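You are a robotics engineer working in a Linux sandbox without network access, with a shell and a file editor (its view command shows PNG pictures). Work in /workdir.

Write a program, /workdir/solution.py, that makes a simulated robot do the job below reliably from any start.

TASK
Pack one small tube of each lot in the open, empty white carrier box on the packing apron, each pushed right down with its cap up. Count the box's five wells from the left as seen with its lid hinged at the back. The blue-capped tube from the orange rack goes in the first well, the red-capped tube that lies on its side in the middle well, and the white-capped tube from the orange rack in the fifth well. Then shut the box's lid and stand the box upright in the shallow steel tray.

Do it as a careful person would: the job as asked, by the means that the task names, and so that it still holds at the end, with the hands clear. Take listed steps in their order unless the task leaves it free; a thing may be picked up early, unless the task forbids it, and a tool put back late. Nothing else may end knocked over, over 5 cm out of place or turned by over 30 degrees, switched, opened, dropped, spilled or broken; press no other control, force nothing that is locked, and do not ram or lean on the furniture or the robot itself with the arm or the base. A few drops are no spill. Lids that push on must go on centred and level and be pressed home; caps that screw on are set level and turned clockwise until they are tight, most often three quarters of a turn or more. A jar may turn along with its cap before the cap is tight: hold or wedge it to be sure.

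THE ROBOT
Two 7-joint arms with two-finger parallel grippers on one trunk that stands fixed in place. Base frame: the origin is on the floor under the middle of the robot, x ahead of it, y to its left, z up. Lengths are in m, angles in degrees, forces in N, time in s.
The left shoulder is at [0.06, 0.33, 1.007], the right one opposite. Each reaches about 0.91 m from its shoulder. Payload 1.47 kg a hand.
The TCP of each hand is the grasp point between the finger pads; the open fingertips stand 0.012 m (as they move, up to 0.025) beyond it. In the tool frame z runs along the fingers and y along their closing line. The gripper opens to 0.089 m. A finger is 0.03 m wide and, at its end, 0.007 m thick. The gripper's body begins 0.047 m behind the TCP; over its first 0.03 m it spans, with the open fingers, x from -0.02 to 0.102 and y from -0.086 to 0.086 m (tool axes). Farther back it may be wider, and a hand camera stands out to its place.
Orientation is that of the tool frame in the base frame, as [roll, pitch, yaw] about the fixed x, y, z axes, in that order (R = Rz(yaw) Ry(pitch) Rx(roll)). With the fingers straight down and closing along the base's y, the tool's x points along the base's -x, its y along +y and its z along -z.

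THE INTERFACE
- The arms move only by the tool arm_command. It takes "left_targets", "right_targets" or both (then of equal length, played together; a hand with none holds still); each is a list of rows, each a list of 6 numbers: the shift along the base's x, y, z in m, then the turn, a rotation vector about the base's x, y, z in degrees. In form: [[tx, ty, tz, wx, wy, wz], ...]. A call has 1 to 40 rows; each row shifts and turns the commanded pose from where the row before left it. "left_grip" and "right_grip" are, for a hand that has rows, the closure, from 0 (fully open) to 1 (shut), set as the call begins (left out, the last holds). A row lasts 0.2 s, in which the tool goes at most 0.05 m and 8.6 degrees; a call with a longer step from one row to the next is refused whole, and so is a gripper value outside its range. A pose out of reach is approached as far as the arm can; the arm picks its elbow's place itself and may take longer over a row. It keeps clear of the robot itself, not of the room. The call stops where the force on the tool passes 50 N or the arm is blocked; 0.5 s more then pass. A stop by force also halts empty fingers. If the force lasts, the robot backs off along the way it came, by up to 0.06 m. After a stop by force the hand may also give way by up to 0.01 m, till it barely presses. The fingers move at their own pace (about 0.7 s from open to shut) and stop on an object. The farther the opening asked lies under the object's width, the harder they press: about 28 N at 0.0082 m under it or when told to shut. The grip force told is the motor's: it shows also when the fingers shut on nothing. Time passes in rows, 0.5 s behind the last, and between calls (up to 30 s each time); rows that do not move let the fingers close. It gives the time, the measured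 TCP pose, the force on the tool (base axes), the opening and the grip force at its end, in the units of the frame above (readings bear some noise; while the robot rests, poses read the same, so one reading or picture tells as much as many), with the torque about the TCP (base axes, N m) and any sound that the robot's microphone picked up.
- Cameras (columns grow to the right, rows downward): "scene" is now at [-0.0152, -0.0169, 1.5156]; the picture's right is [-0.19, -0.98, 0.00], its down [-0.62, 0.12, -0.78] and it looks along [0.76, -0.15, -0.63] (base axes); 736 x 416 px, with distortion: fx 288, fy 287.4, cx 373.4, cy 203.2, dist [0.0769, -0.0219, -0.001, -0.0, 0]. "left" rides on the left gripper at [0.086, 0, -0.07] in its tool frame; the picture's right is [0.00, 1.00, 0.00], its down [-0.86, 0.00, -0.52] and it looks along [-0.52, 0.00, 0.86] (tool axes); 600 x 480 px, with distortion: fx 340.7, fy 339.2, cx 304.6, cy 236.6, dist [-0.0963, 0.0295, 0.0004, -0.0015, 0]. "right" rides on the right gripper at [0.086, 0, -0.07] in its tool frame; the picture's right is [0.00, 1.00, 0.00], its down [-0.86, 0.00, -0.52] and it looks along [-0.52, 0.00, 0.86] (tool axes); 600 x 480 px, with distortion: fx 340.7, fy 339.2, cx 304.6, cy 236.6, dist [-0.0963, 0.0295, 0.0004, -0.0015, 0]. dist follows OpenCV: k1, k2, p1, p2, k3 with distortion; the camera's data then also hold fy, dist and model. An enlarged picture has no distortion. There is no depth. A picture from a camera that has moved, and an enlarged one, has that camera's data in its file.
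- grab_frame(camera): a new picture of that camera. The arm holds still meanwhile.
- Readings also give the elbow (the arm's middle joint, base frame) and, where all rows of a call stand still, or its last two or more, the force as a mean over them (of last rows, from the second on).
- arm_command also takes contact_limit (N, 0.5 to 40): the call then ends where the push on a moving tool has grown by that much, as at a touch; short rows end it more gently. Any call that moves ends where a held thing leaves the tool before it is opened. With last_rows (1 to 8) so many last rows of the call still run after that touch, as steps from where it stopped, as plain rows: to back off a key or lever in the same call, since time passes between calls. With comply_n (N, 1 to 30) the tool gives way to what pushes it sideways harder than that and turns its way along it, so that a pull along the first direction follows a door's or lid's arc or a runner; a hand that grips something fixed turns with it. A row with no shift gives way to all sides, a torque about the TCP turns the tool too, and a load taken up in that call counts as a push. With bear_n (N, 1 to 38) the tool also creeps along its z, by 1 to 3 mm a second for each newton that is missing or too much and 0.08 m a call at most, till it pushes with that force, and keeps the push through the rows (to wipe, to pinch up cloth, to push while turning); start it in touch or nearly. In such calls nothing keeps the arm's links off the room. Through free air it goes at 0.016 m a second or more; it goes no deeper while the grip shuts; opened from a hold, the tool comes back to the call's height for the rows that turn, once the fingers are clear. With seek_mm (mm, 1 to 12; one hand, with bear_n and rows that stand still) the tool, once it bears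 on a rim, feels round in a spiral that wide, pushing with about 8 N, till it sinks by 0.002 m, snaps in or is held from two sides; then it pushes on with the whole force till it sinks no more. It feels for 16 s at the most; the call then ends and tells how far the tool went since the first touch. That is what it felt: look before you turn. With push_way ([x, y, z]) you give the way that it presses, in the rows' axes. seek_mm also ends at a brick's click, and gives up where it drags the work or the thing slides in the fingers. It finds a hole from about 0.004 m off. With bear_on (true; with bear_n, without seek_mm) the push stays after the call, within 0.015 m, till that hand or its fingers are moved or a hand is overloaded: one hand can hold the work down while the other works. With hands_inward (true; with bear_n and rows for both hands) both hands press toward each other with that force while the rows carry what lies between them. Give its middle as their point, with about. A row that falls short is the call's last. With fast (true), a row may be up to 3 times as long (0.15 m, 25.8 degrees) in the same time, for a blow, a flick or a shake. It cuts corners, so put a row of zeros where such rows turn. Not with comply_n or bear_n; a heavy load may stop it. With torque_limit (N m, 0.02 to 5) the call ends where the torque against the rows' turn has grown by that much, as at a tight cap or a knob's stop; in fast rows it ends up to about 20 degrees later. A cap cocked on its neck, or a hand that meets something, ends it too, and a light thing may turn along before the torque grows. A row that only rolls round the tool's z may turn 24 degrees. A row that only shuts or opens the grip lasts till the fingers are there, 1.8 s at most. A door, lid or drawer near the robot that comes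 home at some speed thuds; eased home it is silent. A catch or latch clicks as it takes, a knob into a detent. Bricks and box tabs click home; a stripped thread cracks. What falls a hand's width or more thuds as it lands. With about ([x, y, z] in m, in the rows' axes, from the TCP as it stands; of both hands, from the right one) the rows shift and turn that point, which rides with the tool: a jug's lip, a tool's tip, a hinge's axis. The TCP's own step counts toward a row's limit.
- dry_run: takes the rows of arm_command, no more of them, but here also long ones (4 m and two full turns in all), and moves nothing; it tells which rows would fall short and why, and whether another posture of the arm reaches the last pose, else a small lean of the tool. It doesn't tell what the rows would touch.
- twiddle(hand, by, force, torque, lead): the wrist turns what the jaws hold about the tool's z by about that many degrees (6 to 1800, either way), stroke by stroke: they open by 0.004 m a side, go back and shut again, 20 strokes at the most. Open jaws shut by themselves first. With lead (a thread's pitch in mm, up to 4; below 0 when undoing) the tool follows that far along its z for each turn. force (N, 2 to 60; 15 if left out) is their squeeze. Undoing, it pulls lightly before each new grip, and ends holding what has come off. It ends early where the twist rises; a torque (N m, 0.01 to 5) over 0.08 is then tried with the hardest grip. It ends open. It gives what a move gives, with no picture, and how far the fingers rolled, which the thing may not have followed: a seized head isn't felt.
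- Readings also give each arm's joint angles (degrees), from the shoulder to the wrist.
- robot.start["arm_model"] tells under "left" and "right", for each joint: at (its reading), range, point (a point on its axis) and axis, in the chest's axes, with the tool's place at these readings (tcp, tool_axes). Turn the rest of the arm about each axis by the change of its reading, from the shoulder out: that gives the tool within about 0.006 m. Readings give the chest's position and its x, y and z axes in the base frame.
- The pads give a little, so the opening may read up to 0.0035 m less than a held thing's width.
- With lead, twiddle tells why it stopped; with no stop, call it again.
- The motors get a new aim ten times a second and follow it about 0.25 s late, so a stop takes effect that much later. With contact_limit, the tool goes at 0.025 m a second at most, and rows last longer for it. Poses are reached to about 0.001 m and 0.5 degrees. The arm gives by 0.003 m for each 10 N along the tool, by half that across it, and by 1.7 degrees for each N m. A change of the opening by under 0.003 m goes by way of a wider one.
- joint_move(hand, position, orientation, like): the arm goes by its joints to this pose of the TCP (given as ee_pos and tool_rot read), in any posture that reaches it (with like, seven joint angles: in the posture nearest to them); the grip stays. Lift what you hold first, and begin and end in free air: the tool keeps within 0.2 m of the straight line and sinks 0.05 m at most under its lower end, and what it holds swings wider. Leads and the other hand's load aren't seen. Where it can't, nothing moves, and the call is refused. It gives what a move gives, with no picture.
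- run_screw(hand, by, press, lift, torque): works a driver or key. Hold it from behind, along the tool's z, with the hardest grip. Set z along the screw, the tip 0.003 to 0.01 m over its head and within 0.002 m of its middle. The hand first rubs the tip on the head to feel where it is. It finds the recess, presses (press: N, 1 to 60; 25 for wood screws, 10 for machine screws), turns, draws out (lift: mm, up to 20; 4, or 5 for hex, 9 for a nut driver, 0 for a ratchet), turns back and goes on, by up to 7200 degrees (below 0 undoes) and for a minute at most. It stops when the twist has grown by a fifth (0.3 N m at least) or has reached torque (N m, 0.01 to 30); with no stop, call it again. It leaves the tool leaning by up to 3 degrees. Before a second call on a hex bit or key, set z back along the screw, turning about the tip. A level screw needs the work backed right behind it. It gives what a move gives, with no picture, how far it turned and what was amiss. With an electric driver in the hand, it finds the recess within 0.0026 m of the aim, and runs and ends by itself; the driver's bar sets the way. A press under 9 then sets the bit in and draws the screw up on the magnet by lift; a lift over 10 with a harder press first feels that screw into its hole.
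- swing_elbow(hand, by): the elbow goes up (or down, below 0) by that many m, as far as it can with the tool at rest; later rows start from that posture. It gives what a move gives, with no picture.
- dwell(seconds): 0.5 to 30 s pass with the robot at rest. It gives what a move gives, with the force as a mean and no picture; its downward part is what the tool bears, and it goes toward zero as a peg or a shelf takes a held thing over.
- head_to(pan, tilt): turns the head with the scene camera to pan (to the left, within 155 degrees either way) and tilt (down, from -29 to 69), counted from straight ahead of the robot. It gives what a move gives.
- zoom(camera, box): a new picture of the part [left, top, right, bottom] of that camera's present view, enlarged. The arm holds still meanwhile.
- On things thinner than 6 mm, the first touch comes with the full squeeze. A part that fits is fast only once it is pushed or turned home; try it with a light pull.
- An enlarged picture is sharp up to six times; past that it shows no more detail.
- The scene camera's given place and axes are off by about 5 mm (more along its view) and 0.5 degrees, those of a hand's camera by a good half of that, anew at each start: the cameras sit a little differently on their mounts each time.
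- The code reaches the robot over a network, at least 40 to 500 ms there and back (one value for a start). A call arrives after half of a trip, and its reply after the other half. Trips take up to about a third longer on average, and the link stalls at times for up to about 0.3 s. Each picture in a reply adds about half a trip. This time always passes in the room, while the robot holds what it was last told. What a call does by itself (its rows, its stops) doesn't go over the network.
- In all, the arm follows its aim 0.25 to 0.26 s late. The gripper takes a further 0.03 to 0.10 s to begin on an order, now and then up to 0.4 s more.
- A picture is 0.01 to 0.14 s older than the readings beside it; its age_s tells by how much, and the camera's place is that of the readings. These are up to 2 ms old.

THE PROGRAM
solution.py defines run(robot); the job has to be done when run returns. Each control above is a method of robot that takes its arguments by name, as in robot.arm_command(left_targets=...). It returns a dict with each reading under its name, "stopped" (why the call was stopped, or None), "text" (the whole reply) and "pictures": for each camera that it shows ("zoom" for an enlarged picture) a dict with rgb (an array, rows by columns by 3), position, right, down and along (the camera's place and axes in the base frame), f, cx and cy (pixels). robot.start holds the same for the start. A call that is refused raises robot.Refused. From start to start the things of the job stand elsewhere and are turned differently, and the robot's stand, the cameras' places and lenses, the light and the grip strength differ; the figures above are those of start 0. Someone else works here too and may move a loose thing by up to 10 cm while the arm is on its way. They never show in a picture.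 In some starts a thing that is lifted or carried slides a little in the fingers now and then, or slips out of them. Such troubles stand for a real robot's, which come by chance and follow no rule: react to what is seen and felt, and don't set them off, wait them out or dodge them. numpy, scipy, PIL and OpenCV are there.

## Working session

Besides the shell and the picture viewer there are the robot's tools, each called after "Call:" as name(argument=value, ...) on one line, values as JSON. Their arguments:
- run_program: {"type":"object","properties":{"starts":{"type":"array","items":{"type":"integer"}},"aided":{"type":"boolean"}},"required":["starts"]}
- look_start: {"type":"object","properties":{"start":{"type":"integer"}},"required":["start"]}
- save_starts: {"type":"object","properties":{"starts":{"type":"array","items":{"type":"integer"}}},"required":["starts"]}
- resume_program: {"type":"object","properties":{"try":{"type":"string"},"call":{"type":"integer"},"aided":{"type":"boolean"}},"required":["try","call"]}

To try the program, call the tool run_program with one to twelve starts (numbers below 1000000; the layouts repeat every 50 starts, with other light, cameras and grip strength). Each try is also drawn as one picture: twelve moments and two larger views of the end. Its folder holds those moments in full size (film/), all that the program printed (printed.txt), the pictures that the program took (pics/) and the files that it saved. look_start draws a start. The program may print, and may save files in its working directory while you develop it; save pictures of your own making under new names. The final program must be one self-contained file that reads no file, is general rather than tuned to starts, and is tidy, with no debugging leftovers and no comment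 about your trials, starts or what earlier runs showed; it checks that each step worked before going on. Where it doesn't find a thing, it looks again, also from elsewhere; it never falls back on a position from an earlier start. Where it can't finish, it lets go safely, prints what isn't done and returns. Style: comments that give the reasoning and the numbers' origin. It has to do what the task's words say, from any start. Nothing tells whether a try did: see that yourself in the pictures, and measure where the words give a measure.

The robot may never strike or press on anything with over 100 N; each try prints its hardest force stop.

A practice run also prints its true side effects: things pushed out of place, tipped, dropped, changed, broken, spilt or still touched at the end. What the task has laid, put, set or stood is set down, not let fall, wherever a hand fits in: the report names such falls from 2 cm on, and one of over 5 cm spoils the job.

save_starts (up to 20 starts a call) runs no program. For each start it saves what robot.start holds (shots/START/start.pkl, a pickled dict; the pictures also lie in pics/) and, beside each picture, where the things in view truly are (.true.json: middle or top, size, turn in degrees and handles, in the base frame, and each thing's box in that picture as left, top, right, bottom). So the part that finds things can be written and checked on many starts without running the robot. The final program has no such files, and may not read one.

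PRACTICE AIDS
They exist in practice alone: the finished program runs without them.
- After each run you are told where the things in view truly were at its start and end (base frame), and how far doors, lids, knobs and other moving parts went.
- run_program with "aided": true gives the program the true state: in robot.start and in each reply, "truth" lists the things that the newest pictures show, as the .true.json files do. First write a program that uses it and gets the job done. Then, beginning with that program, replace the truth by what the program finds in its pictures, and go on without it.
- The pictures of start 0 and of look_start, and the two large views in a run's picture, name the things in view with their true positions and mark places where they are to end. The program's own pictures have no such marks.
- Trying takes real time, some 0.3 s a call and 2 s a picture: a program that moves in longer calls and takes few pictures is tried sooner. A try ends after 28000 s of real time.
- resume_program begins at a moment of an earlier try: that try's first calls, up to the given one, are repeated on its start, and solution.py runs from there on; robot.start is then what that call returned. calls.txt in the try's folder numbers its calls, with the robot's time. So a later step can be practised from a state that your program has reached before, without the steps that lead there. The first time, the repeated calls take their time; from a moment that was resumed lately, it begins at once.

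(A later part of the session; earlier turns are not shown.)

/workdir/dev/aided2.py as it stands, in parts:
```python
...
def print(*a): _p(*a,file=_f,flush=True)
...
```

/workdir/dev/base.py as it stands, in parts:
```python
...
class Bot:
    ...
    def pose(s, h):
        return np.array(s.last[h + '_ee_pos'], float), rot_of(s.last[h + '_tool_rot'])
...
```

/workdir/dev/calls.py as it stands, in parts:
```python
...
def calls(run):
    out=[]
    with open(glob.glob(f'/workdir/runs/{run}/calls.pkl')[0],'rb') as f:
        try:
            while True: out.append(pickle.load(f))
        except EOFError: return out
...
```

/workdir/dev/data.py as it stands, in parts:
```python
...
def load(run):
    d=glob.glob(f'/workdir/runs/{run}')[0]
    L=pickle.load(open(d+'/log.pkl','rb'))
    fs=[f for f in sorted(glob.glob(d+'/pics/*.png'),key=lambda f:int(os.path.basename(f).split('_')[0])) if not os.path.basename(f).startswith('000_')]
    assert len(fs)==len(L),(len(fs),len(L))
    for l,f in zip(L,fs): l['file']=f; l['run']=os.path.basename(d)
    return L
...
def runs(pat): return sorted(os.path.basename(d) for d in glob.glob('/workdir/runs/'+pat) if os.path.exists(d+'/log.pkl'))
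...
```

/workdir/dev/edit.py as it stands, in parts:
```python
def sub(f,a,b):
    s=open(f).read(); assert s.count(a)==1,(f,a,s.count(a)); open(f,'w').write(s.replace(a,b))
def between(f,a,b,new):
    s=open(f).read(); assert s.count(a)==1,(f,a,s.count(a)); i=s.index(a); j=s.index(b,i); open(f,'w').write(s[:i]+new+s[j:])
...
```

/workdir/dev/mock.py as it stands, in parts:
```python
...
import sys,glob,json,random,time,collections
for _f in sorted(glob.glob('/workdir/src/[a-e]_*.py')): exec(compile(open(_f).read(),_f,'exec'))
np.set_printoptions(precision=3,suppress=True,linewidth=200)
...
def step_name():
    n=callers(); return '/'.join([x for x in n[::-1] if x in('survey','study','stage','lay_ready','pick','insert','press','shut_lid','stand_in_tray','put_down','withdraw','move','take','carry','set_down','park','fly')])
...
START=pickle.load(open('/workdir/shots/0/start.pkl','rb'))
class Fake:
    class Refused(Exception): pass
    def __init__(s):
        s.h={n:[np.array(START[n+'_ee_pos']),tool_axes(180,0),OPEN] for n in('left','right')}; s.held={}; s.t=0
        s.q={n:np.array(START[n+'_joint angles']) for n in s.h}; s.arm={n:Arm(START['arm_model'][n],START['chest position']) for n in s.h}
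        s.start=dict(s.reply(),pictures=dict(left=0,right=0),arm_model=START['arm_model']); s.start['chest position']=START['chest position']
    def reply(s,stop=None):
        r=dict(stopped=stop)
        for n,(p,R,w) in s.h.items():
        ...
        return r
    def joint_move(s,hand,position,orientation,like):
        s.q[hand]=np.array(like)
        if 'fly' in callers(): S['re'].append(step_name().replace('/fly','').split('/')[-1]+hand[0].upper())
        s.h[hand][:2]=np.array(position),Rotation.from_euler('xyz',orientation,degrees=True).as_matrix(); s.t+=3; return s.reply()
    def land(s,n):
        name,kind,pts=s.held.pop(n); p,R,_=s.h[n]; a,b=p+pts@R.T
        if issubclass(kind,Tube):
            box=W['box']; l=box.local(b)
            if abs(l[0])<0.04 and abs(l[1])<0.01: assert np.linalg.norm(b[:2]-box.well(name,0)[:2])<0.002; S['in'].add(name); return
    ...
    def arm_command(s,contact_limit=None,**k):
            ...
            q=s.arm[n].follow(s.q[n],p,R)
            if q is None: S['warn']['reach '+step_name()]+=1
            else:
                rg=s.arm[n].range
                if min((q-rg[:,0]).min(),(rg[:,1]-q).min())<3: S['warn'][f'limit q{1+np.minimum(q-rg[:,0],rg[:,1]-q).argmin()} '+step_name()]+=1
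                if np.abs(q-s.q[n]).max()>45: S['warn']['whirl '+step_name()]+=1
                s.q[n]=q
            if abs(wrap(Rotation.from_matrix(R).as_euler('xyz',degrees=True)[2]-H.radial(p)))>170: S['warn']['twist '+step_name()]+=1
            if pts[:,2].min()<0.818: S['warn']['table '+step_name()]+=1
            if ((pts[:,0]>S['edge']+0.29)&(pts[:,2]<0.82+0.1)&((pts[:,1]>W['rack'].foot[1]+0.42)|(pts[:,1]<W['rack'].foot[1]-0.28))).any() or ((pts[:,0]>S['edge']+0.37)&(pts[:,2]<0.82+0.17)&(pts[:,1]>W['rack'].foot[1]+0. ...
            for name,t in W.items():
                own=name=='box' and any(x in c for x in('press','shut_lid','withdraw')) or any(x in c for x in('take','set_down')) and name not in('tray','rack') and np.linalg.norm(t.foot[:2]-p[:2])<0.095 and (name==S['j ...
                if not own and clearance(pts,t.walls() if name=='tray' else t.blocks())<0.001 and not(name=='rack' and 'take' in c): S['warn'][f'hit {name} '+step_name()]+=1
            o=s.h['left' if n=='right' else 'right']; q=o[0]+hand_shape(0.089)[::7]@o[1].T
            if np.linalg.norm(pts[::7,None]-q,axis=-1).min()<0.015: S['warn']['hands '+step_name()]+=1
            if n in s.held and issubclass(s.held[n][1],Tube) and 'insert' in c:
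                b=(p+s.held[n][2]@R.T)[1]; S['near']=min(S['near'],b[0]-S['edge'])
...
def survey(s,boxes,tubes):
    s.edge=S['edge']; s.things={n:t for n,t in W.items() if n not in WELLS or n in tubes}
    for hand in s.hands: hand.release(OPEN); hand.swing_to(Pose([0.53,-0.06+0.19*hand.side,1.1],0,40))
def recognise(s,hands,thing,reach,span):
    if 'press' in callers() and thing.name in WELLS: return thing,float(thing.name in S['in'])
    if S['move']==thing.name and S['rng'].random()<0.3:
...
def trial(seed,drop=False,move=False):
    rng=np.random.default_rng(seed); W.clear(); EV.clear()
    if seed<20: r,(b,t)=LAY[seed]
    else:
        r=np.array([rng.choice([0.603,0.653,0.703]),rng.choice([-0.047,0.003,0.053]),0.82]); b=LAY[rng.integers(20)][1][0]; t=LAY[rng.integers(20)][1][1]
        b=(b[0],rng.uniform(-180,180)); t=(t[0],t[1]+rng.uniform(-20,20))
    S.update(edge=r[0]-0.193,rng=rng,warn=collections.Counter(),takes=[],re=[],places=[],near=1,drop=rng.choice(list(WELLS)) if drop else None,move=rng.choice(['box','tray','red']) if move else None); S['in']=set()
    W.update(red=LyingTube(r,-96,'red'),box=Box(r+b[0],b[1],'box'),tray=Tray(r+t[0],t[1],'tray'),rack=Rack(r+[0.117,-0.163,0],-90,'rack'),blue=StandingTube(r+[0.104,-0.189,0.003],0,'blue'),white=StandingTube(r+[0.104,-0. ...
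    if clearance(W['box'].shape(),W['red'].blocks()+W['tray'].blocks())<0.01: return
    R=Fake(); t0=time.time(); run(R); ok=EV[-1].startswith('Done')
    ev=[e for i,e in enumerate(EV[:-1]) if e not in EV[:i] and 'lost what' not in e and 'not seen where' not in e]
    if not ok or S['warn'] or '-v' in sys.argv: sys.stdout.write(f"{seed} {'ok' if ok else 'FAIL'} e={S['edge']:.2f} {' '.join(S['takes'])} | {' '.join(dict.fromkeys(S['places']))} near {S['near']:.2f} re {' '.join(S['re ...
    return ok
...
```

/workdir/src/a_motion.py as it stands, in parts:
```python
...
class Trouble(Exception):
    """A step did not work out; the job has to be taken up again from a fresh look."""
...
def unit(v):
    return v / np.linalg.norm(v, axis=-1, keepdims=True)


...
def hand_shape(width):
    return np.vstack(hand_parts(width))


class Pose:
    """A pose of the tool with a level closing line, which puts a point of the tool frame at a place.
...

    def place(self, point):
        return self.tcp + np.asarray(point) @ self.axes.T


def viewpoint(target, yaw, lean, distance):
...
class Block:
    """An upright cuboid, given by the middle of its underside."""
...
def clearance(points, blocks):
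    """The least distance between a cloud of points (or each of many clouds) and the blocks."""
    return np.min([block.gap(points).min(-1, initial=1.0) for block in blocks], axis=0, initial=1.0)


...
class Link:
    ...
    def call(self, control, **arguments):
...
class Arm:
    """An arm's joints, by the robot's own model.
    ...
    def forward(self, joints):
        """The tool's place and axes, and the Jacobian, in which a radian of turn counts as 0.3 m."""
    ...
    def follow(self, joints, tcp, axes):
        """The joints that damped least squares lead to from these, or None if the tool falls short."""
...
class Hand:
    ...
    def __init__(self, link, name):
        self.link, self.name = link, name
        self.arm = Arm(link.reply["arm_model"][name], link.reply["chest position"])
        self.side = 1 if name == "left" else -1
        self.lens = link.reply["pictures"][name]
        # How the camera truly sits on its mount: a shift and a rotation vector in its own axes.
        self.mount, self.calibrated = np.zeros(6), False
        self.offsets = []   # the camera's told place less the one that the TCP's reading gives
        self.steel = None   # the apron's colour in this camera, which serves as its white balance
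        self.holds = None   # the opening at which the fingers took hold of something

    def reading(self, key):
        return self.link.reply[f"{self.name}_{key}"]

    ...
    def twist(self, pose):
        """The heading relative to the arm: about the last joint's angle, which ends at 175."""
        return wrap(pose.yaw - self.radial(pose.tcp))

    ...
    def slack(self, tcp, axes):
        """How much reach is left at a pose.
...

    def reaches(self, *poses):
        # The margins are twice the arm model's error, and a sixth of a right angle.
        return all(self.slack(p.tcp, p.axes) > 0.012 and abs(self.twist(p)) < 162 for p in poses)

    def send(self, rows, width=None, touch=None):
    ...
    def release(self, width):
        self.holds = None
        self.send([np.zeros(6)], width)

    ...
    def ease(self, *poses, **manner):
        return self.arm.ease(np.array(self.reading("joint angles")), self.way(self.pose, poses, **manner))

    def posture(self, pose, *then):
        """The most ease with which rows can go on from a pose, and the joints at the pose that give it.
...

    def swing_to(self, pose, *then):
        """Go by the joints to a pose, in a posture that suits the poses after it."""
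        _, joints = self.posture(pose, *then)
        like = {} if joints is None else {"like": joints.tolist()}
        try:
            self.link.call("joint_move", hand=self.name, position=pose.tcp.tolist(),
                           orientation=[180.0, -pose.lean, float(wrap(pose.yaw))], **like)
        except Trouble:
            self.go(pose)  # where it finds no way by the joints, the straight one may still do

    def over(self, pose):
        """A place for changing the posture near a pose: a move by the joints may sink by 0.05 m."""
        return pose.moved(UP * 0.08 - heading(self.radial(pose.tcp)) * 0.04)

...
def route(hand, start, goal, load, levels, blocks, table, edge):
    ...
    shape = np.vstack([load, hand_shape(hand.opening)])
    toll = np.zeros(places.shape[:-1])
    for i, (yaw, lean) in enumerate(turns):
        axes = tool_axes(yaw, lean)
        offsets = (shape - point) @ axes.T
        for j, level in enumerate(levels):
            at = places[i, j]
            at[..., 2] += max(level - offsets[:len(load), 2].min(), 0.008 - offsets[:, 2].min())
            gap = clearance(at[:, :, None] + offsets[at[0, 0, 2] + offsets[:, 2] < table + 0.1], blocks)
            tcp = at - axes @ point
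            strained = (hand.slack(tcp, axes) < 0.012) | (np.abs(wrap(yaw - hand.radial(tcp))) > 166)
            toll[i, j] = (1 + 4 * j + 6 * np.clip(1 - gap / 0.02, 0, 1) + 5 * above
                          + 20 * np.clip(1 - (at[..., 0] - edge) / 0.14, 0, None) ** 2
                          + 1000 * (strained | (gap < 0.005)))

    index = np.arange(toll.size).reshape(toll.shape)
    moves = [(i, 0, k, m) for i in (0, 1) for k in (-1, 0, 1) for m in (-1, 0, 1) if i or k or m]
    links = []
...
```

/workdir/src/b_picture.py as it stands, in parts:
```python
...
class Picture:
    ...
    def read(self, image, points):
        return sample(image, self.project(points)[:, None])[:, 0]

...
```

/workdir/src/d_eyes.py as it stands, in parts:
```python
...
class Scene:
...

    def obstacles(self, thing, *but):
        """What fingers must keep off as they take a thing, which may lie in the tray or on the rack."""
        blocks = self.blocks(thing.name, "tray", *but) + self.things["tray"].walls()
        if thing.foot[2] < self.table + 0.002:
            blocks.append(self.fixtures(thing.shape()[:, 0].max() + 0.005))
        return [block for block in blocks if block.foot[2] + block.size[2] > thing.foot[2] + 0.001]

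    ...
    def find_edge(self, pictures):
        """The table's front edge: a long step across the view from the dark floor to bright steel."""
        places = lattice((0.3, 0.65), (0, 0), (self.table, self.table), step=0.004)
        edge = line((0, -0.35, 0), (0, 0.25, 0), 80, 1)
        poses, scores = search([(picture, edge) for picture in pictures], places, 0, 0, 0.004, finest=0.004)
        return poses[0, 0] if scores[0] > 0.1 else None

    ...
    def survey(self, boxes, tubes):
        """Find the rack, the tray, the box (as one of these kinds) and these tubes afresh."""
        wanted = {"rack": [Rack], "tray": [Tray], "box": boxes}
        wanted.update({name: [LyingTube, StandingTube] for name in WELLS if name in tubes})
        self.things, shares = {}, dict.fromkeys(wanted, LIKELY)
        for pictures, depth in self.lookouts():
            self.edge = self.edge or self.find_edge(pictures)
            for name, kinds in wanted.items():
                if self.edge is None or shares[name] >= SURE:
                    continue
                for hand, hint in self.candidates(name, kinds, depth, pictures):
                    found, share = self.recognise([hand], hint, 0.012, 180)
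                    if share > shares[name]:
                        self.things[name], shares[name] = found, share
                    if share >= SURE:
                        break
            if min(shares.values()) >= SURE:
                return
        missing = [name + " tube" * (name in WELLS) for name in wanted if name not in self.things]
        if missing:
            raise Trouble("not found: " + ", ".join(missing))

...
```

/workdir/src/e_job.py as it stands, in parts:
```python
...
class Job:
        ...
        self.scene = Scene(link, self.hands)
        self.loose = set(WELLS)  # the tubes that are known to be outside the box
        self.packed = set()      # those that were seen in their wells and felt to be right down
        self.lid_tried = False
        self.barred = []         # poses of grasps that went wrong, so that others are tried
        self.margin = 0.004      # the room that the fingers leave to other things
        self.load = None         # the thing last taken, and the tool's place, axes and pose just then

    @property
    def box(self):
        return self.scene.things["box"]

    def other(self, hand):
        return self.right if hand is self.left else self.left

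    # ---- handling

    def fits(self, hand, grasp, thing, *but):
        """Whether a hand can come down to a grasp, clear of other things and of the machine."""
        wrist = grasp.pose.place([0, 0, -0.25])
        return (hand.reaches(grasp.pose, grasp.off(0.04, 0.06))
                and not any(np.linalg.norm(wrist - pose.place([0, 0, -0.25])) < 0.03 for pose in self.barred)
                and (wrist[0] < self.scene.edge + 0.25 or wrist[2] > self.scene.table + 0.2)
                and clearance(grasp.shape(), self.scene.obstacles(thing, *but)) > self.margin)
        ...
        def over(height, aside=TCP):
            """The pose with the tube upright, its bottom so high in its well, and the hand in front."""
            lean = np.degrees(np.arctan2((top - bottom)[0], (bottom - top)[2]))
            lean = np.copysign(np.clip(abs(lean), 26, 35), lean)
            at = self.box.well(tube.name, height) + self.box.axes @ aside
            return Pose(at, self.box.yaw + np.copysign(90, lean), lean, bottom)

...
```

View /tmp/m.png

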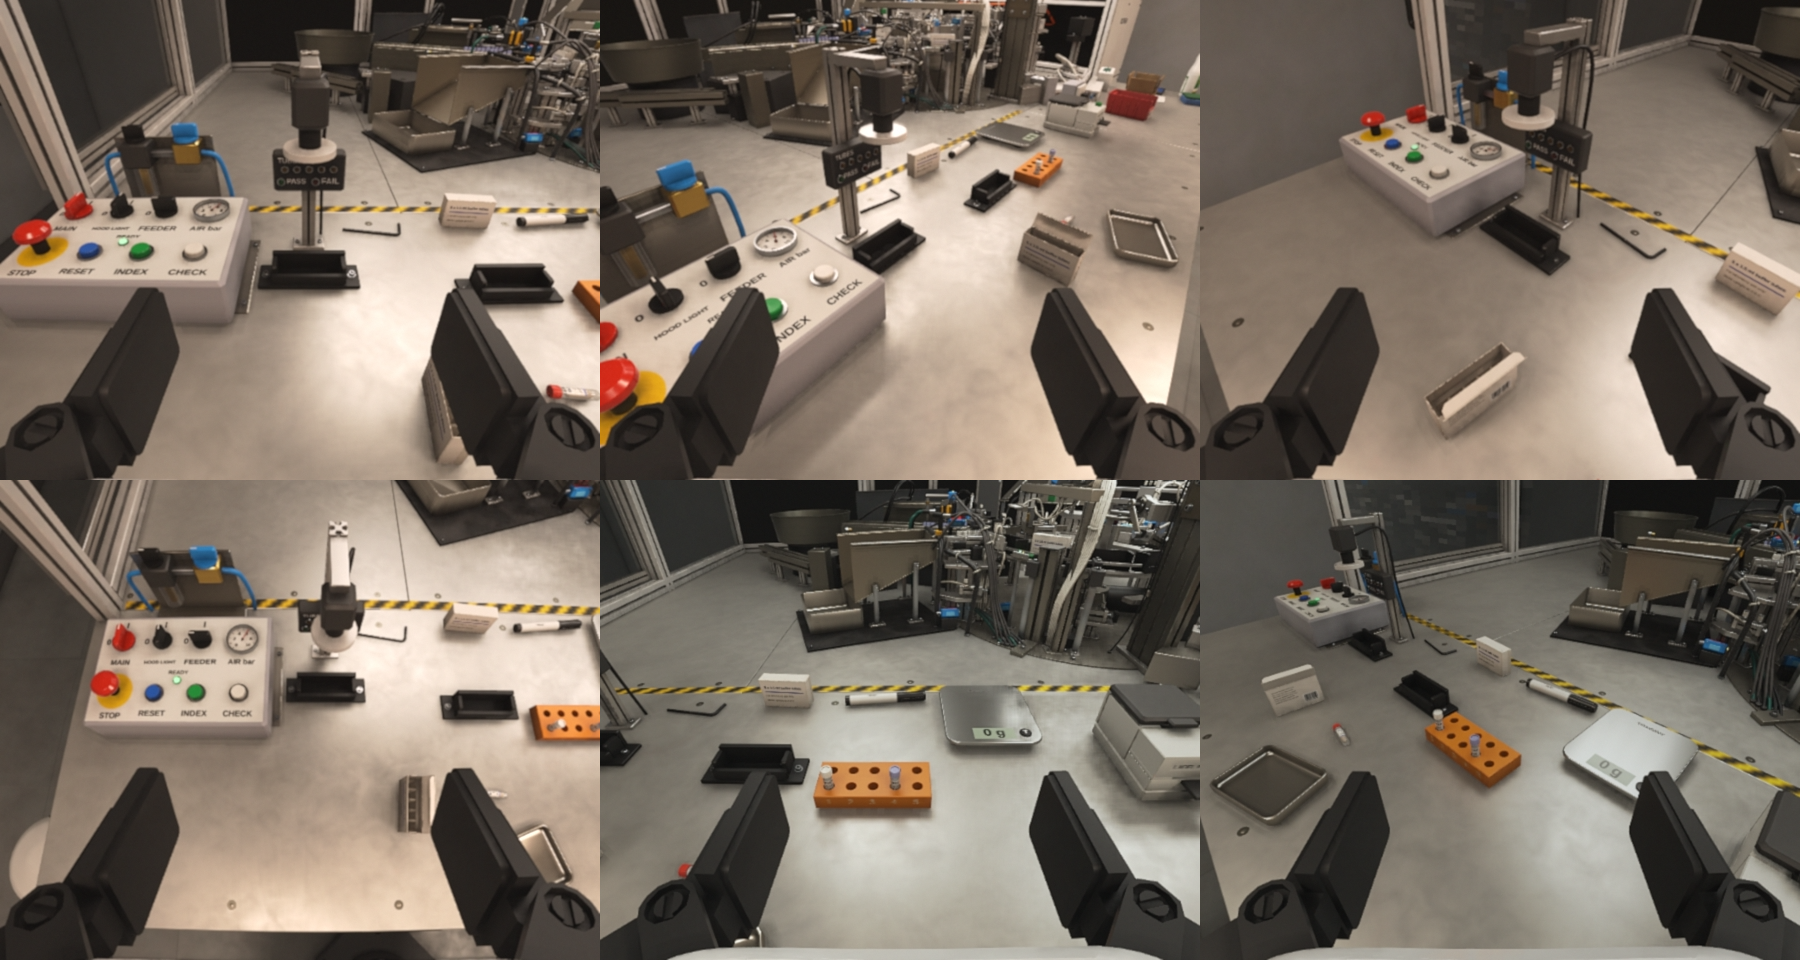

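```bash
cd /workdir; cat > /tmp/tri.py <<'EOF'
import json,numpy as np,cv2
np.set_printoptions(precision=3,suppress=True)
F=['004_left','008_left','011_left','015_left','019_right','023_right']
C=[json.load(open(f'runs/039_start37/pics/{f}.json')) for f in F]
print(C[0].keys())
def ray(i,u,v):
    c=C[i];K=np.array([[c['f'],0,c['cx']],[0,c.get('fy',c['f']),c['cy']],[0,0,1]])
    x,y=cv2.undistortPoints(np.array([[[u,v]]],float),K,np.array(c['dist']))[0,0]
    d=x*np.array(c['right'])+y*np.array(c['down'])+np.array(c['along']);return np.array(c['position']),d/np.linalg.norm(d)
def tri(name,obs):
    A=0;b=0;R=[ray(*o) for o in obs]
    for p,d in R: M=np.eye(3)-np.outer(d,d);A=A+M;b=b+M@p
    x=np.linalg.solve(A,b);print(name,x,[round(float(np.linalg.norm(np.cross(x-p,d))),3) for p,d in R])
tri('ring',[(0,311,149),(1,283,131),(2,328,117),(3,335,155)])
tri('post top',[(0,311,52),(1,236,52),(2,378,20),(3,339,45)])
tri('arm front top',[(0,311,68),(1,283,54),(2,333,32)])
tri('panel front right top',[(0,236,281),(1,285,281),(2,246,195),(3,270,245)])
tri('panel back right top',[(0,247,198),(1,186,217),(2,326,152),(3,273,138)])
tri('estop',[(0,32,232),(2,174,117),(3,104,201)])
tri('valve',[(0,184,125),(1,76,165),(3,205,70)])
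EOF
python3 /tmp/tri.py; grep edge runs/037_start37/say.txt
cat > /tmp/jm.py <<'EOF'
import pickle,numpy as np
f=open('/workdir/runs/037_start37/calls.pkl','rb');C=[]
while True:
    try:C.append(pickle.load(f))
    except EOFError:break
for a,b in zip(C,C[1:]):
    if b['control']=='joint_move' and 50<b['n']<70:
        h=b['k']['hand'];print(b['n'],h,a['rep'][h+'_ee_pos'],a['rep'][h+'_tool_rot'],a['rep'][h+'_joint angles'],'->',b['rep'][h+'_joint angles'],b['rep']['time_s']-a['rep']['time_s'])
        q0,q1=np.array(a['rep'][h+'_joint angles']),np.array(b['rep'][h+'_joint angles']);print((np.array([46.3,31.7,-43.2,83.8,25.6,59.4,4.1])-q0)/(q1-q0)); print(b['rep']['text'][:300])
EOF
python3 /tmp/jm.py
```

```text
dict_keys(['position', 'right', 'down', 'along', 'f', 'cx', 'cy', 'fy', 'dist', 'model', 'age_s'])
ring [0.777 0.213 1.008] [0.0, 0.002, 0.001, 0.002]
post top [0.854 0.213 1.092] [0.001, 0.004, 0.002, 0.004]
arm front top [0.777 0.212 1.09 ] [0.003, 0.003, 0.001]
panel front right top [0.707 0.298 0.887] [0.004, 0.009, 0.015, 0.007]
panel back right top [0.88  0.303 0.893] [0.002, 0.001, 0.002, 0.002]
estop [0.754 0.543 0.921] [0.002, 0.002, 0.002]
valve [0.933 0.395 0.987] [0.002, 0.001, 0.002]
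  10.6 edge 0.4153409090909091
64 left [0.5638, -0.2186, 0.9891] [179.9, -25.2, 0.4] [77.0, 61.3, -63.0, 47.0, 36.0, 71.9, 38.8] -> [-20.8, -25.9, 1.2, 141.3, 21.5, 33.2, -34.4] 2.9000000000000057
[0.31390593 0.33944954 0.30841121 0.3902439  0.71724138 0.32299742
 0.47404372]
time_s: 95.0
left_ee_pos: [0.4995, 0.4597, 1.0501]
left_tool_rot: [-180.0, -34.9, 0.0]
left_contact_force: [0.3, -0.3, -0.2]
left_torque: [0.0, 0.03, 0.0]
left_opening: 0.0889
left_grip_force: 0.0
left_joint angles: [-20.8, -25.9, 1.2, 141.3, 21.5, 33.2, -34.4]
left_elbow: [-0.0158, 0.3018, 1.2936]
```

```bash
cd /workdir; cat dev/edit.py; nproc; python3 - <<'EOF'
p='/workdir/dev/mock.py';s=open(p).read()
s=s.replace("""    def joint_move(s,hand,position,orientation,like):
        s.q[hand]=np.array(like)
""","""    def joint_move(s,hand,position,orientation,like):
        for u in np.linspace(0,1,16)[1:]:
            q=s.q[hand]+u*(np.array(like)-s.q[hand]); p,R,_=s.arm[hand].forward(q); pts=p+hand_shape(round(s.h[hand][2],3))@R.T
            watch('J',hand,pts)
            o=s.h['left' if hand=='right' else 'right']; qq=o[0]+hand_shape(0.089)[::7]@o[1].T
            near('J hands',hand,np.linalg.norm(pts[::7,None]-qq,axis=-1).min()); near('J low',hand,pts[:,2].min()-0.82-0.075)
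        s.q[hand]=np.array(like); S['jm']+=1
""")
s=s.replace("""            if pts[:,2].min()<0.818:""","""            watch('R',n,pts)
            if pts[:,2].min()<0.818:""")
s=s.replace("""class Fake:""","""def gapbox(pts,lo,hi): return np.linalg.norm(np.maximum(0,np.maximum(np.array(lo)-pts,pts-np.array(hi))),axis=1).min()
def near(kind,hand,g):
    if g<S['gaps'].get(kind,(1,))[0]: S['gaps'][kind]=(round(float(g),3),hand[0].upper()+' '+step_name())
def watch(kind,hand,pts):
    pts=pts-[S['edge'],S['ry'],0.82]
    near(kind+' station',hand,min(gapbox(pts,(0.335,0.39,0.18),(0.46,0.455,0.275)),gapbox(pts,(0.42,0.38,0),(0.46,0.465,0.275))))
    near(kind+' panel',hand,min(gapbox(pts,(0.29,0.505,0),(0.48,0.8,0.085)),gapbox(pts,(0.27,-0.45,0),(0.45,-0.32,0.09))))
class Fake:""")
s=s.replace("S.update(edge=r[0]-0.193,","S.update(gaps={},jm=0,ry=r[1]-0.163,edge=r[0]-0.193,")
s=s.replace("""    if not ok or S['warn'] or""","""    S['warn'].update({f'{k} {v[1]}':v[0] for k,v in S['gaps'].items() if v[0]<0.03})
    if not ok or S['warn'] or""").replace("near {S['near']:.2f} re","near {S['near']:.2f} jm {S['jm']} re")
open(p,'w').write(s)
EOF
cat > dev/pm.sh <<'EOF'
#!/bin/bash
# parallel mock: pm.sh FROM COUNT_PER_JOB flags
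n=$(nproc); a=$1; c=$2; shift; shift
for i in $(seq 0 $((n-1))); do OMP_NUM_THREADS=1 OPENBLAS_NUM_THREADS=1 python3 /workdir/dev/mock.py $((a+i*c)) $((a+i*c+c)) "$@" > /tmp/pm_$i.txt 2>&1 & done; wait; for i in $(seq 0 $((n-1))); do cat /tmp/pm_$i.txt; done
EOF
chmod +x dev/pm.sh; time dev/pm.sh 0 10 | cut -c1-260
```

```text
def sub(f,a,b):
    s=open(f).read(); assert s.count(a)==1,(f,a,s.count(a)); open(f,'w').write(s.replace(a,b))
def between(f,a,b,new):
    s=open(f).read(); assert s.count(a)==1,(f,a,s.count(a)); i=s.index(a); j=s.index(b,i); open(f,'w').write(s[:i]+new+s[j:])
A,B,C,D,J=['/workdir/src/'+n+'.py' for n in('a_motion','b_picture','c_things','d_eyes','e_job')]
2
0 ok e=0.51 bL bL bR rL wR bR | 0.17,-0.04 near 0.11 jm 16 re  {'R station L insert/carry': 0.023}  cpu 4
1 ok e=0.46 bL bL bR rL wR bR | 0.16,-0.16 near 0.12 jm 16 re  {'R station L insert/carry': 0.013, 'J low R park': -0.066}  cpu 3
2 ok e=0.51 bL bL bR rL bR wR bR | 0.15,-0.10 0.17,0.00 near 0.10 jm 17 re  {'J low R park': 0.01}  cpu 4
3 ok e=0.51 bL bL bR rL wR bR | 0.17,-0.04 near 0.11 jm 17 re moveL {'R station L insert/carry': 0.023}  cpu 4
4 ok e=0.51 bL bL bR rL bR wR bL | 0.15,-0.10 0.17,-0.00 near 0.12 jm 19 re moveL {'J low R park': 0.015}  cpu 4
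5 ok e=0.46 bL bL bR rR rR wR bL | 0.17,0.05 near 0.13 jm 18 re  {'R station L study/fly': 0.016}  cpu 5
6 ok e=0.46 bL bR rL wR bR | 0.17,-0.16 near 0.11 jm 15 re  {'R station L insert/carry': 0.013, 'J station L stage/move/park': 0.026, 'J low R park': -0.062}  cpu 3
7 ok e=0.51 bL bL bR rL wR bR | 0.17,-0.04 near 0.11 jm 17 re moveL {'R station L insert/carry': 0.023}  cpu 3
8 ok e=0.46 bL bR rR rR wR bR | 0.17,0.05 near 0.11 jm 16 re  {'J low R pick/lay_ready/move/park': 0.022}  cpu 4
9 ok e=0.46 bL bR rL wR bR | 0.16,-0.16 near 0.11 jm 15 re  {'R station L insert/carry': 0.013, 'J low R park': -0.068}  cpu 3
10 ok, 0 failed
10 ok e=0.46 bL bR rL wR bR | 0.16,-0.16 near 0.11 jm 15 re  {'R station L insert/carry': 0.013, 'J low R park': -0.07}  cpu 3
11 ok e=0.46 bL bR rR rR wR bR | 0.17,0.05 near 0.12 jm 16 re  {'J low R pick/lay_ready/move/park': 0.015}  cpu 4
12 ok e=0.46 bL bL bR rL wR bR | 0.16,-0.16 near 0.11 jm 16 re  {'R station L insert/carry': 0.013, 'J low R park': -0.063}  cpu 3
13 ok e=0.46 bL bR rL wR bR | 0.18,-0.11 near 0.13 jm 15 re  {'R station L insert/carry': 0.013, 'J low R park': -0.023}  cpu 3
14 ok e=0.46 bL bR rR rR wR bR | 0.17,0.05 near 0.12 jm 16 re  {'J low R pick/lay_ready/move/park': 0.022}  cpu 4
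15 ok e=0.46 bL bR rR rR wR bR | 0.17,0.05 near 0.11 jm 16 re  {'J low R pick/lay_ready/move/park': 0.022}  cpu 4
16 ok e=0.41 bL bR rL wR bR | 0.17,-0.16 near 0.11 jm 15 re  {'R station L insert/carry': 0.014, 'J station L stage/move/park': 0.004}  cpu 2
19 ok e=0.41 bL bR rL wR bR | 0.17,-0.21 near 0.11 jm 15 re  {'R station L insert/carry': 0.028, 'J station L stage/move/park': 0.002}  cpu 3
10 ok, 0 failed
real	0m35.942s
user	1m7.708s
sys	0m2.632s
```

```bash
cd /workdir; cat > dev/jms.py <<'EOF'
"""Predicted sweeps of the joint moves in hooked runs."""
import pickle,glob,sys
exec(open('/workdir/src/a_motion.py').read())
np.set_printoptions(precision=2,suppress=True,linewidth=200)
START=pickle.load(open('/workdir/shots/0/start.pkl','rb'))
ARM={n:Arm(START['arm_model'][n],START['chest position']) for n in('left','right')}
rows=[]
for p in sorted(glob.glob(f'/workdir/runs/{sys.argv[1]}/calls.pkl')):
    f=open(p,'rb');C=[]
    while True:
        try:C.append(pickle.load(f))
        except Exception:break
    for a,b in zip(C,C[1:]):
        if b['control']=='joint_move' and 'like' in b['k'] and 'left_ee_pos' in a['rep']:
            h=b['k']['hand'];q0,q1=np.array(a['rep'][h+'_joint angles']),np.array(b['rep'][h+'_joint angles'])
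            P=np.array([ARM[h].forward(q)[0] for q in np.linspace(q0,q1,15)]);d=unit(P[-1]-P[0]+1e-9)
            rows.append((min(P[0,2],P[-1,2])-P[:,2].min(),np.linalg.norm(np.cross(P-P[0],d),axis=1).max(),np.abs(q1-b['k']['like']).max(),b['rep']['time_s']-a['rep']['time_s'],np.abs(q1-q0).max(),p.split('/')[-2],b['n'],h))
print(len(rows))
for k in(0,1,2):
    for r in sorted(rows,key=lambda r:-r[k])[:8]: print(np.array(r[:5]),*r[5:])
    print()
EOF
python3 dev/jms.py '*'; grep -h -i "refus" runs/03[3-7]*/calls.txt | head -20;  grep -c -i "refus" runs/03[3-7]*/calls.txt | grep -v ":0"
```

```text
1909
[  0.2    0.23  65.5    3.1  113.  ] 020_start19 66 right
[  0.2    0.22  65.4    3.5  111.7 ] 020_start17 65 right
[  0.15   0.18  65.3    3.5  117.5 ] 020_start4 52 left
[ 0.15  0.17  0.43  3.1  95.  ] 026_start59 64 right
[ 0.14  0.16  0.78  3.3  93.5 ] 031_start151 81 right
[  0.14   0.17  65.4    3.3  118.9 ] 020_start4 433 left
[  0.14   0.16  65.4    3.3  132.7 ] 020_start1 51 left
[ 0.14  0.16  0.73  3.2  91.5 ] 026_start51 84 right

[  0.     0.29  65.3    4.3  179.  ] 020_start19 220 left
[  0.     0.28  65.3    4.8  182.6 ] 020_start17 115 left
[  0.     0.28  65.3    4.4  182.7 ] 020_start19 113 left
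[  0.2    0.23  65.5    3.1  113.  ] 020_start19 66 right
[  0.2    0.22  65.4    3.5  111.7 ] 020_start17 65 right
[ 0.    0.19  0.49  2.9  97.8 ] 037_start37 64 left
[  0.15   0.18  65.3    3.5  117.5 ] 020_start4 52 left
[  0.     0.18   0.77   4.   112.5 ] 031_start151 174 right

[ 0.   0.  81.8  1.3 20.1] 020_start1 443 right
[ 0.   0.  81.6  1.2 19.7] 020_start1 358 right
[ 0.   0.  81.6  1.4 19.7] 020_start4 126 right
[ 0.   0.  81.5  1.3 19.6] 020_start1 178 right
[ 0.   0.  81.5  1.2 19.7] 020_start4 206 right
[ 0.    0.09 65.5   2.6  88.4 ] 020_start1 103 left
[  0.14   0.16  65.5    3.3  132.4 ] 020_start1 154 left
[ 0.    0.02 65.5   1.8  44.7 ] 020_start1 479 right
```

```bash
cd /workdir; python3 - <<'EOF'
p='/workdir/dev/mock.py';s=open(p).read()
s=s.replace("hand[0].upper()+' '+step_name())","hand[0].upper()+' '+step_name()+(' '+S.get('pose','') if '-p' in sys.argv else ''))")
s=s.replace("            watch('R',n,pts)","            S['pose']=f\"{p-[S['edge'],S['ry'],0.82]} {Rotation.from_matrix(R).as_euler('xyz',degrees=True).round()}\"; watch('R',n,pts)")
s=s.replace("            watch('J',hand,pts)","            S['pose']=f\"{p-[S['edge'],S['ry'],0.82]} {Rotation.from_matrix(R).as_euler('xyz',degrees=True).round()}\"; watch('J',hand,pts)")
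s=s.replace("if v[0]<0.03})","if v[0]<0.03 and(k!='J low' or '-l' in sys.argv)})")
open(p,'w').write(s)
EOF
dev/pm.sh 0 50 -p -m -d > /tmp/o.txt; grep -o "'[RJ] [^']*': [0-9.-]*" /tmp/o.txt | sort | uniq -c | awk '{print}' | cut -c1-150 | grep -v insert/carry; grep -o "'[RJ] [^']*': [0-9.-]*" /tmp/o.txt | grep insert/carry | sort -t: -k2 | head -8; grep "ok,\|FAIL" /tmp/o.txt | cut -c1-300; grep -n "def views" -A12 src/c_things.py; grep -n "def cap_grasps" -A18 src/c_things.py
```

```text
      1 'J station L stage/move/park [0.21  0.386 0.205] [167.  -5.   6.]': 0.027
      1 'J station L stage/move/park [0.225 0.34  0.221] [165.  -7.   7.]': 0.021
      1 'J station L stage/move/park [0.234 0.331 0.218] [168. -20.   8.]': 0.029
      1 'J station L stage/move/park [0.236 0.331 0.21 ] [164. -15.   7.]': 0.016
      1 'J station L stage/move/park [0.236 0.332 0.21 ] [164. -15.   7.]': 0.016
      1 'J station L stage/move/park [0.236 0.336 0.216] [168. -20.   8.]': 0.026
      1 'J station L stage/move/park [0.238 0.34  0.203] [163. -14.   9.]': 0.014
      1 'J station L stage/move/park [0.238 0.342 0.201] [162. -13.   9.]': 0.013
      1 'J station L stage/move/park [0.239 0.344 0.2  ] [162. -13.   9.]': 0.012
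      1 'J station L stage/move/park [0.24  0.315 0.235] [165. -15.   9.]': 0.029
      1 'J station L stage/move/park [0.247 0.373 0.252] [-161.  -13.  -87.]': 0.029
      1 'J station L stage/move/park [0.25  0.392 0.191] [164. -15.  18.]': 0.0
      1 'J station L stage/move/park [0.265 0.357 0.242] [165. -16.   6.]': 0.026
      1 'J station L stage/move/park [0.275 0.323 0.233] [165. -14.   8.]': 0.017
      1 'J station L stage/move/park [0.278 0.33  0.231] [164. -13.   9.]': 0.01
      1 'J station L stage/move/park [0.282 0.337 0.231] [170. -20.   5.]': 0.02
      1 'J station L stage/move/park [0.283 0.345 0.228] [163. -12.  12.]': 0.004
      1 'J station L stage/move/park [0.284 0.341 0.229] [169. -19.   6.]': 0.017
      1 'J station L stage/move/park [0.296 0.376 0.219] [166. -18.  12.]': 0.002
      1 'J station L stage/move/park [0.297 0.378 0.219] [166. -17.  12.]': 0.002
      1 'J station L stage/move/park [0.305 0.337 0.21 ] [167. -16.  14.]': 0.0
      1 'J station L withdraw/park [0.217 0.373 0.177] [174.  -3.  -7.]': 0.014
      1 'J station L withdraw/park [0.224 0.346 0.198] [176. -13.   4.]': 0.025
      1 'J station L withdraw/park [0.239 0.344 0.2  ] [162. -13.  10.]': 0.012
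      1 'R panel R pick/take [ 0.201 -0.12   0.027] [180. -60.  90.]': 0.024
      2 'R station L study/fly [0.225 0.345 0.115] [180. -45. -92.]': 0.023
      1 'R station L study/fly [0.229 0.344 0.115] [180. -45. -95.]': 0.018
      1 'R station L study/fly [0.231 0.344 0.115] [180. -45. -97.]': 0.016
      1 'R station L study/fly [0.232 0.281 0.115] [-180.  -45. -104.]': 0.01
      2 'R station L withdraw/park [0.209 0.227 0.124] [-180.  -51. -104.]': 0.02
'R station L insert/carry [0.226 0.209 0.05 ] [ 180.  -47. -109.]': 0.0
'R station L insert/carry [0.149 0.353 0.058] [-180.  -36. -138.]': 0.003
'R station L insert/carry [0.202 0.184 0.054] [ 180.  -42. -113.]': 0.013
'R station L insert/carry [0.202 0.184 0.054] [ 180.  -42. -113.]': 0.013
'R station L insert/carry [0.202 0.184 0.054] [-180.  -42. -113.]': 0.013
'R station L insert/carry [0.202 0.184 0.054] [-180.  -42. -113.]': 0.013
'R station L insert/carry [0.202 0.184 0.054] [-180.  -42. -113.]': 0.013
'R station L insert/carry [0.202 0.184 0.054] [-180.  -42. -113.]': 0.013
45 ok, 0 failed
78 FAIL e=0.51 bL bL bR bL bL bL bL bL bL bL bL bL bL bL | 0.15,0.07 near 0.12 jm 64 re moveL moveL moveL moveL moveL moveL moveL moveL moveL moveL moveL moveL {'hit blue withdraw': 5} ['DROP StandingTube blue d=0.146 y=0.136 z=0.820 yaw -169 rack gap 0.257 tray gap 0.277 box gap 0.015', 'Trouble: t
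47 ok, 1 failed
145:    def views(self, hand, slant=0):
146-        """Poses for looking at it from straight above and from four sides; slant spares reach."""
147-        sides = ((0, 32, 0.22), (-75, 45, 0.18), (-38, 12, 0.18), (38, 12, 0.18), (75, 45, 0.18))
148-        return [viewpoint(self.crown, hand.radial(self.foot) + turn * (1 - slant / 120), lean + slant, distance)
149-                for turn, lean, distance in sides]
150-
151-    def side_grasp(self, end):
152-        """Across the thickness at one end (-1 or 1), coming in so flat that it passes under the lid."""
153-        pose = Pose(self.place([0.02 * end, 0, 0.03]), self.yaw + 90 + 90 * end, 55, (0.015, 0, 0.024))
154-        return Grasp(pose, 0.045, 0.022, -pose.axes[:, 2])
155-
156-    def grasps(self):
157-        """From above by both ends, which the open fingers just span, or else from the side.
215:    def cap_grasps(self, hand):
216-        return [Grasp(Pose(self.crown, hand.radial(self.foot) + turn, 30, (0.008, 0, 0.0165)), self.WIDTH, 0.013)
217-                for turn in (-8, 30, -45)]
218-
219-
220-class LyingTube(Tube):
221-    """Its x runs from the cap to the bottom."""
222-
223-    SIZE, VIEW, SPAN = (0.047, 0.013, 0.013), 0.10, 180
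224-    TOP, BOTTOM = np.array([-0.0235, 0, 0.0066]), np.array([0.0235, 0, 0.0051])
225-    CAP, UPRIGHT = np.array([-0.0195, 0, 0.012]), -30
226-
227-    def sights(self, picture):
228-        # The clear body and a white cap can be brighter or darker than the steel, and the label may
229-        # face down. So it is the silhouette that counts, whichever way its edges step.
230-        eye, (tinted, cap) = self.local(picture.eye), super().sights(picture)[0]
231-        body = np.vstack([flanks(self.along(0.012), self.along(0.029), 0.0049, eye),
232-                          flanks(self.along(0.029), self.BOTTOM, 0.0049, eye),
233-                          arc(self.BOTTOM, unit(self.BOTTOM - self.TOP), 0.0048, eye)])
--
244:    def cap_grasps(self, hand):
245-        # The hand will stand the tube up by leaning back 90 degrees while it turns toward the
246-        # robot. The wrist can follow that if the cap points roughly to this hand's own side.
247-        pose = Pose(self.place([-0.016, 0, 0]), self.yaw, 60, tip_corner(self.WIDTH))
248-        return [Grasp(pose, self.WIDTH, 0.013)] if 35 < -hand.side * hand.twist(pose) < 125 else []
249-
250-    def grasps(self):
251-        """To lay it down in another place or direction: across the body, or else by both ends."""
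252-        ways = [(lean, self.WIDTH, -0.008) for lean in (0, 20, 40)] + [(55, 0.022, -0.016)]
253-        across = [Grasp(Pose(self.place([x, 0, 0]), self.yaw + turn, lean, tip_corner(width)), width, 0.012)
254-                  for lean, width, near_cap in ways for x, turn in ((near_cap, 0), (0.017, 180))]
255-        # With a corner of the fingers at its ends, it can be taken from alongside a wall, or from afar.
256-        ways = (20, 0.003), (45, 0.0), (65, -0.002), (66, 0.001)
257-        return across + [Grasp(Pose(self.foot - heading(yaw) * back, yaw, lean, tip_corner(0.062)), 0.062, 0.047)
258-                         for lean, back in ways for yaw in (self.yaw + 90, self.yaw - 90)]
```

```bash
cd /workdir; python3 - <<'EOF'
import pickle,glob
for p in sorted(glob.glob('/workdir/runs/*/calls.pkl')):
    f=open(p,'rb')
    while True:
        try:c=pickle.load(f)
        except Exception:break
        if c['control']=='joint_move' and c['rep'].get('stopped'): print(p,c['n'],c['rep']['stopped'])
EOF
cp -r src /tmp/src_v2
python3 - <<'EOF'
exec(open('/workdir/dev/edit.py').read())
sub(A,'''        self.holds = None   # the opening at which the fingers took hold of something
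''','''        self.holds = None   # the opening at which the fingers took hold of something
        self.shunned = []   # blocks that are tall enough to be in the way of a raised hand
''')
sub(A,'''    def place(self, point):
        return self.tcp + np.asarray(point) @ self.axes.T

    def radial(''','''    @property
    def joints(self):
        return np.array(self.reading("joint angles"), float)

    def place(self, point):
        return self.tcp + np.asarray(point) @ self.axes.T

    def radial(''')
sub(A,'''    def reaches(self, *poses):
        # The margins are twice the arm model's error, and a sixth of a right angle.
        return all(self.slack(p.tcp, p.axes) > 0.012 and abs(self.twist(p)) < 162 for p in poses)
''','''    def berth(self, tcp, axes):
        """How far the hand and wrist are from what they have to shun, at a pose."""
        return clearance(tcp + hand_shape(OPEN) @ axes.T, self.shunned)

    def reaches(self, *poses):
        # The margins are twice the arm model's error, and a sixth of a right angle.
        return all(abs(self.twist(p)) < 162 and min(self.slack(p.tcp, p.axes), self.berth(p.tcp, p.axes)) > 0.012
                   for p in poses)
''')
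sub(A,'''np.array(self.reading("joint angles")), self.way''','''self.joints, self.way''')
between(A,'    def swing_to(self, pose, *then):','    def over(self, pose):','''    def detour(self, end):
        """The joints to pass on the way to these, or None if the direct way will do.

        Joints that all turn evenly can swing the hand 0.2 m out toward the machine. Then the middle
        of the way is drawn back, till it has a berth of 0.04 m or as wide a one as can be had.
        """
        middle = (self.joints + end) / 2
        tcp, axes, _ = self.arm.forward(middle)

        def berth(by):
            sweep = np.vstack([np.linspace(self.joints, by, 9), np.linspace(by, end, 9)])
            return min(0.04, *(self.berth(*self.arm.forward(joints)[:2]) for joints in sweep))

        drawn = (self.arm.follow(middle, tcp + [-back, 0, back / 3], axes) for back in (0.06, 0.12, 0.18))
        best = max([middle] + [joints for joints in drawn if joints is not None], key=berth)
        return None if best is middle else best

    def joint_move(self, tcp, axes, joints):
        """Tells whether the robot found a way there."""
        like = {} if joints is None else {"like": joints.tolist()}
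        angles = Rotation.from_matrix(axes).as_euler("xyz", degrees=True).tolist()
        try:
            reply = self.link.call("joint_move", hand=self.name, position=tcp.tolist(), orientation=angles, **like)
        except Trouble:
            return False
        if reply["stopped"]:
            raise Trouble(f"the {self.name} arm was stopped: {reply['stopped']}")
        return True

    def swing_to(self, pose, *then):
        """Go by the joints to a pose, in a posture that suits the poses after it."""
        _, joints = self.posture(pose, *then)
        by = None if joints is None else self.detour(joints)
        passed = by is None or self.joint_move(*self.arm.forward(by)[:2], by)
        if not (passed and self.joint_move(pose.tcp, pose.axes, joints)):
            self.go(pose)  # where it finds no way by the joints, the straight one may still do

''')
sub(A,'''            gap = clearance(at[:, :, None] + offsets[at[0, 0, 2] + offsets[:, 2] < table + 0.1], blocks)
''','''            # Only the low parts can meet things on the apron, and only the foremost ones the machine.
            parts = (at[0, 0, 2] + offsets[:, 2] < table + 0.1, blocks), (offsets[:, 0] > 0.03, hand.shunned)
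            gap = np.minimum(*(clearance(at[:, :, None] + offsets[part], them) for part, them in parts))
''')
sub(D,'''    def obstacles(self, thing, *but):''','''    def station(self):
        """The room of the machine's inspection camera, which hangs over the nest on the robot's left."""
        return Block(np.array([self.edge + 0.335 + 0.1, 0.17 + 0.3, self.table]), 0, (0.2, 0.6, 0.28))

    def obstacles(self, thing, *but):''')
sub(D,'''            self.edge = self.edge or self.find_edge(pictures)
            for name, kinds in wanted.items():
                if self.edge is None or shares[name] >= SURE:
''','''            self.edge = self.edge or self.find_edge(pictures)
            if self.edge is None:
                continue
            for hand in self.hands:
                hand.shunned = [self.station()]
            for name, kinds in wanted.items():
                if shares[name] >= SURE:
''')
sub('/workdir/dev/mock.py',"""    for hand in s.hands: hand.release(OPEN); hand.swing_to(Pose([0.53,-0.06+0.19*hand.side,1.1],0,40))
""","""    for hand in s.hands: hand.release(OPEN); hand.swing_to(Pose([0.53,-0.06+0.19*hand.side,1.1],0,40))
    for hand in s.hands: hand.shunned=[s.station()]
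""")
EOF
cp /tmp/o.txt /tmp/o_v2.txt; time dev/pm.sh 0 10 -v -p | cut -c1-260
```

```text
0 ok e=0.51 bL bL bR rL wR bR | 0.17,-0.04 near 0.11 jm 16 re  {'R station L insert/carry [0.192 0.186 0.05 ] [-180.  -47. -109.]': 0.023}  cpu 5
1 ok e=0.46 bL bL bR rL wR bR | 0.16,-0.16 near 0.12 jm 17 re  {'R station L insert/carry [0.192 0.177 0.05 ] [-180.  -47. -109.]': 0.023}  cpu 4
2 ok e=0.51 bL bL bR rL bR wR bR | 0.15,-0.10 0.17,0.00 near 0.10 jm 17 re    cpu 5
3 ok e=0.51 bL bL bR rL wR bR | 0.17,-0.04 near 0.11 jm 17 re moveL {'R station L insert/carry [0.192 0.186 0.05 ] [-180.  -47. -109.]': 0.023}  cpu 4
4 ok e=0.51 bL bL bR rL bR wR bL | 0.15,-0.10 0.17,-0.00 near 0.12 jm 19 re moveL   cpu 5
5 ok e=0.46 bL bL bR rR rR wR bL | 0.17,0.05 near 0.13 jm 18 re  {'R station L study/fly [0.225 0.355 0.105] [180. -55. -91.]': 0.028}  cpu 6
6 ok e=0.46 bL bR rL wR bR | 0.17,-0.16 near 0.11 jm 17 re  {'R station L insert/carry [0.192 0.177 0.05 ] [-180.  -47. -109.]': 0.023}  cpu 3
7 ok e=0.51 bL bL bR rL wR bR | 0.17,-0.04 near 0.11 jm 17 re moveL {'R station L insert/carry [0.192 0.186 0.05 ] [-180.  -47. -109.]': 0.023}  cpu 4
8 ok e=0.46 bL bR rR rR wR bR | 0.17,0.05 near 0.11 jm 16 re    cpu 5
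9 ok e=0.46 bL bR rL wR bR | 0.16,-0.16 near 0.11 jm 17 re  {'R station L insert/carry [0.192 0.177 0.05 ] [-180.  -47. -109.]': 0.023}  cpu 3
10 ok, 0 failed
10 ok e=0.46 bL bR rL wR bR | 0.16,-0.16 near 0.11 jm 17 re  {'R station L insert/carry [0.192 0.177 0.05 ] [-180.  -47. -109.]': 0.023}  cpu 4
11 ok e=0.46 bL bR rR rR wR bR | 0.17,0.05 near 0.12 jm 16 re    cpu 5
12 ok e=0.46 bL bL bR rL wR bR | 0.16,-0.16 near 0.11 jm 17 re  {'R station L insert/carry [0.192 0.177 0.05 ] [-180.  -47. -109.]': 0.023}  cpu 4
13 ok e=0.46 bL bR rL wR bR | 0.18,-0.11 near 0.13 jm 17 re  {'R station L insert/carry [0.192 0.177 0.05 ] [ 180.  -47. -109.]': 0.023}  cpu 4
14 ok e=0.46 bL bR rR rR wR bR | 0.17,0.05 near 0.12 jm 16 re    cpu 5
15 ok e=0.46 bL bR rR rR wR bR | 0.17,0.05 near 0.11 jm 16 re    cpu 5
16 ok e=0.41 bL bR rL wR bR | 0.17,-0.16 near 0.11 jm 18 re  {'R station L insert/carry [0.192 0.177 0.05 ] [ 180.  -47. -109.]': 0.023}  cpu 3
17 ok e=0.46 bL bR rL rL wR bR | 0.16,0.13 near 0.07 jm 16 re    cpu 5
18 ok e=0.46 bL bR rL rR wR bR | 0.17,0.10 near 0.12 jm 16 re    cpu 5
19 ok e=0.41 bL bR rL wR bR | 0.17,-0.21 near 0.11 jm 18 re  {'R station L insert/carry [0.192 0.159 0.05 ] [ 180.  -47. -109.]': 0.028}  cpu 3
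10 ok, 0 failed
real	0m44.535s
user	1m25.320s
sys	0m2.774s
```

```bash
cd /workdir; python3 - <<'EOF'
exec(open('/workdir/dev/edit.py').read())
M='/workdir/dev/mock.py'
sub(M,"glob.glob('/workdir/src/[a-e]_*.py')","glob.glob(__import__('os').environ.get('SRC','/workdir/src')+'/[a-e]_*.py')")
sub(M,"hand.shunned=[s.station()]","hand.shunned=[s.station()] if hasattr(s,'station') else []")
EOF
SRC=/tmp/src_v2 dev/pm.sh 0 50 -v -p > /tmp/a.txt;  dev/pm.sh 0 50 -v -p > /tmp/b.txt; diff <(sed 's/ jm .*//' /tmp/a.txt) <(sed 's/ jm .*//' /tmp/b.txt); grep -o "'[RJ] [^']*': [0-9.-]*" /tmp/b.txt | sort -t: -k2 | uniq -c | head -12; grep "Trouble\|FAIL" /tmp/b.txt | cut -c1-300
```

```text
      3 'R station L insert/carry [0.201 0.177 0.05 ] [ 180.  -47. -109.]': 0.014
      1 'R station L study/fly [0.229 0.344 0.115] [180. -45. -95.]': 0.018
     13 'R station L insert/carry [0.192 0.177 0.05 ] [ 180.  -47. -109.]': 0.023
     23 'R station L insert/carry [0.192 0.177 0.05 ] [-180.  -47. -109.]': 0.023
      8 'R station L insert/carry [0.192 0.186 0.05 ] [-180.  -47. -109.]': 0.023
      2 'R station L study/fly [0.225 0.345 0.115] [180. -45. -92.]': 0.023
      2 'R station L insert/carry [0.175 0.298 0.057] [-180.  -38. -117.]': 0.026
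      5 'R station L insert/carry [0.192 0.159 0.05 ] [ 180.  -47. -109.]': 0.028
      1 'R station L study/fly [0.225 0.355 0.105] [180. -55. -91.]': 0.028
```

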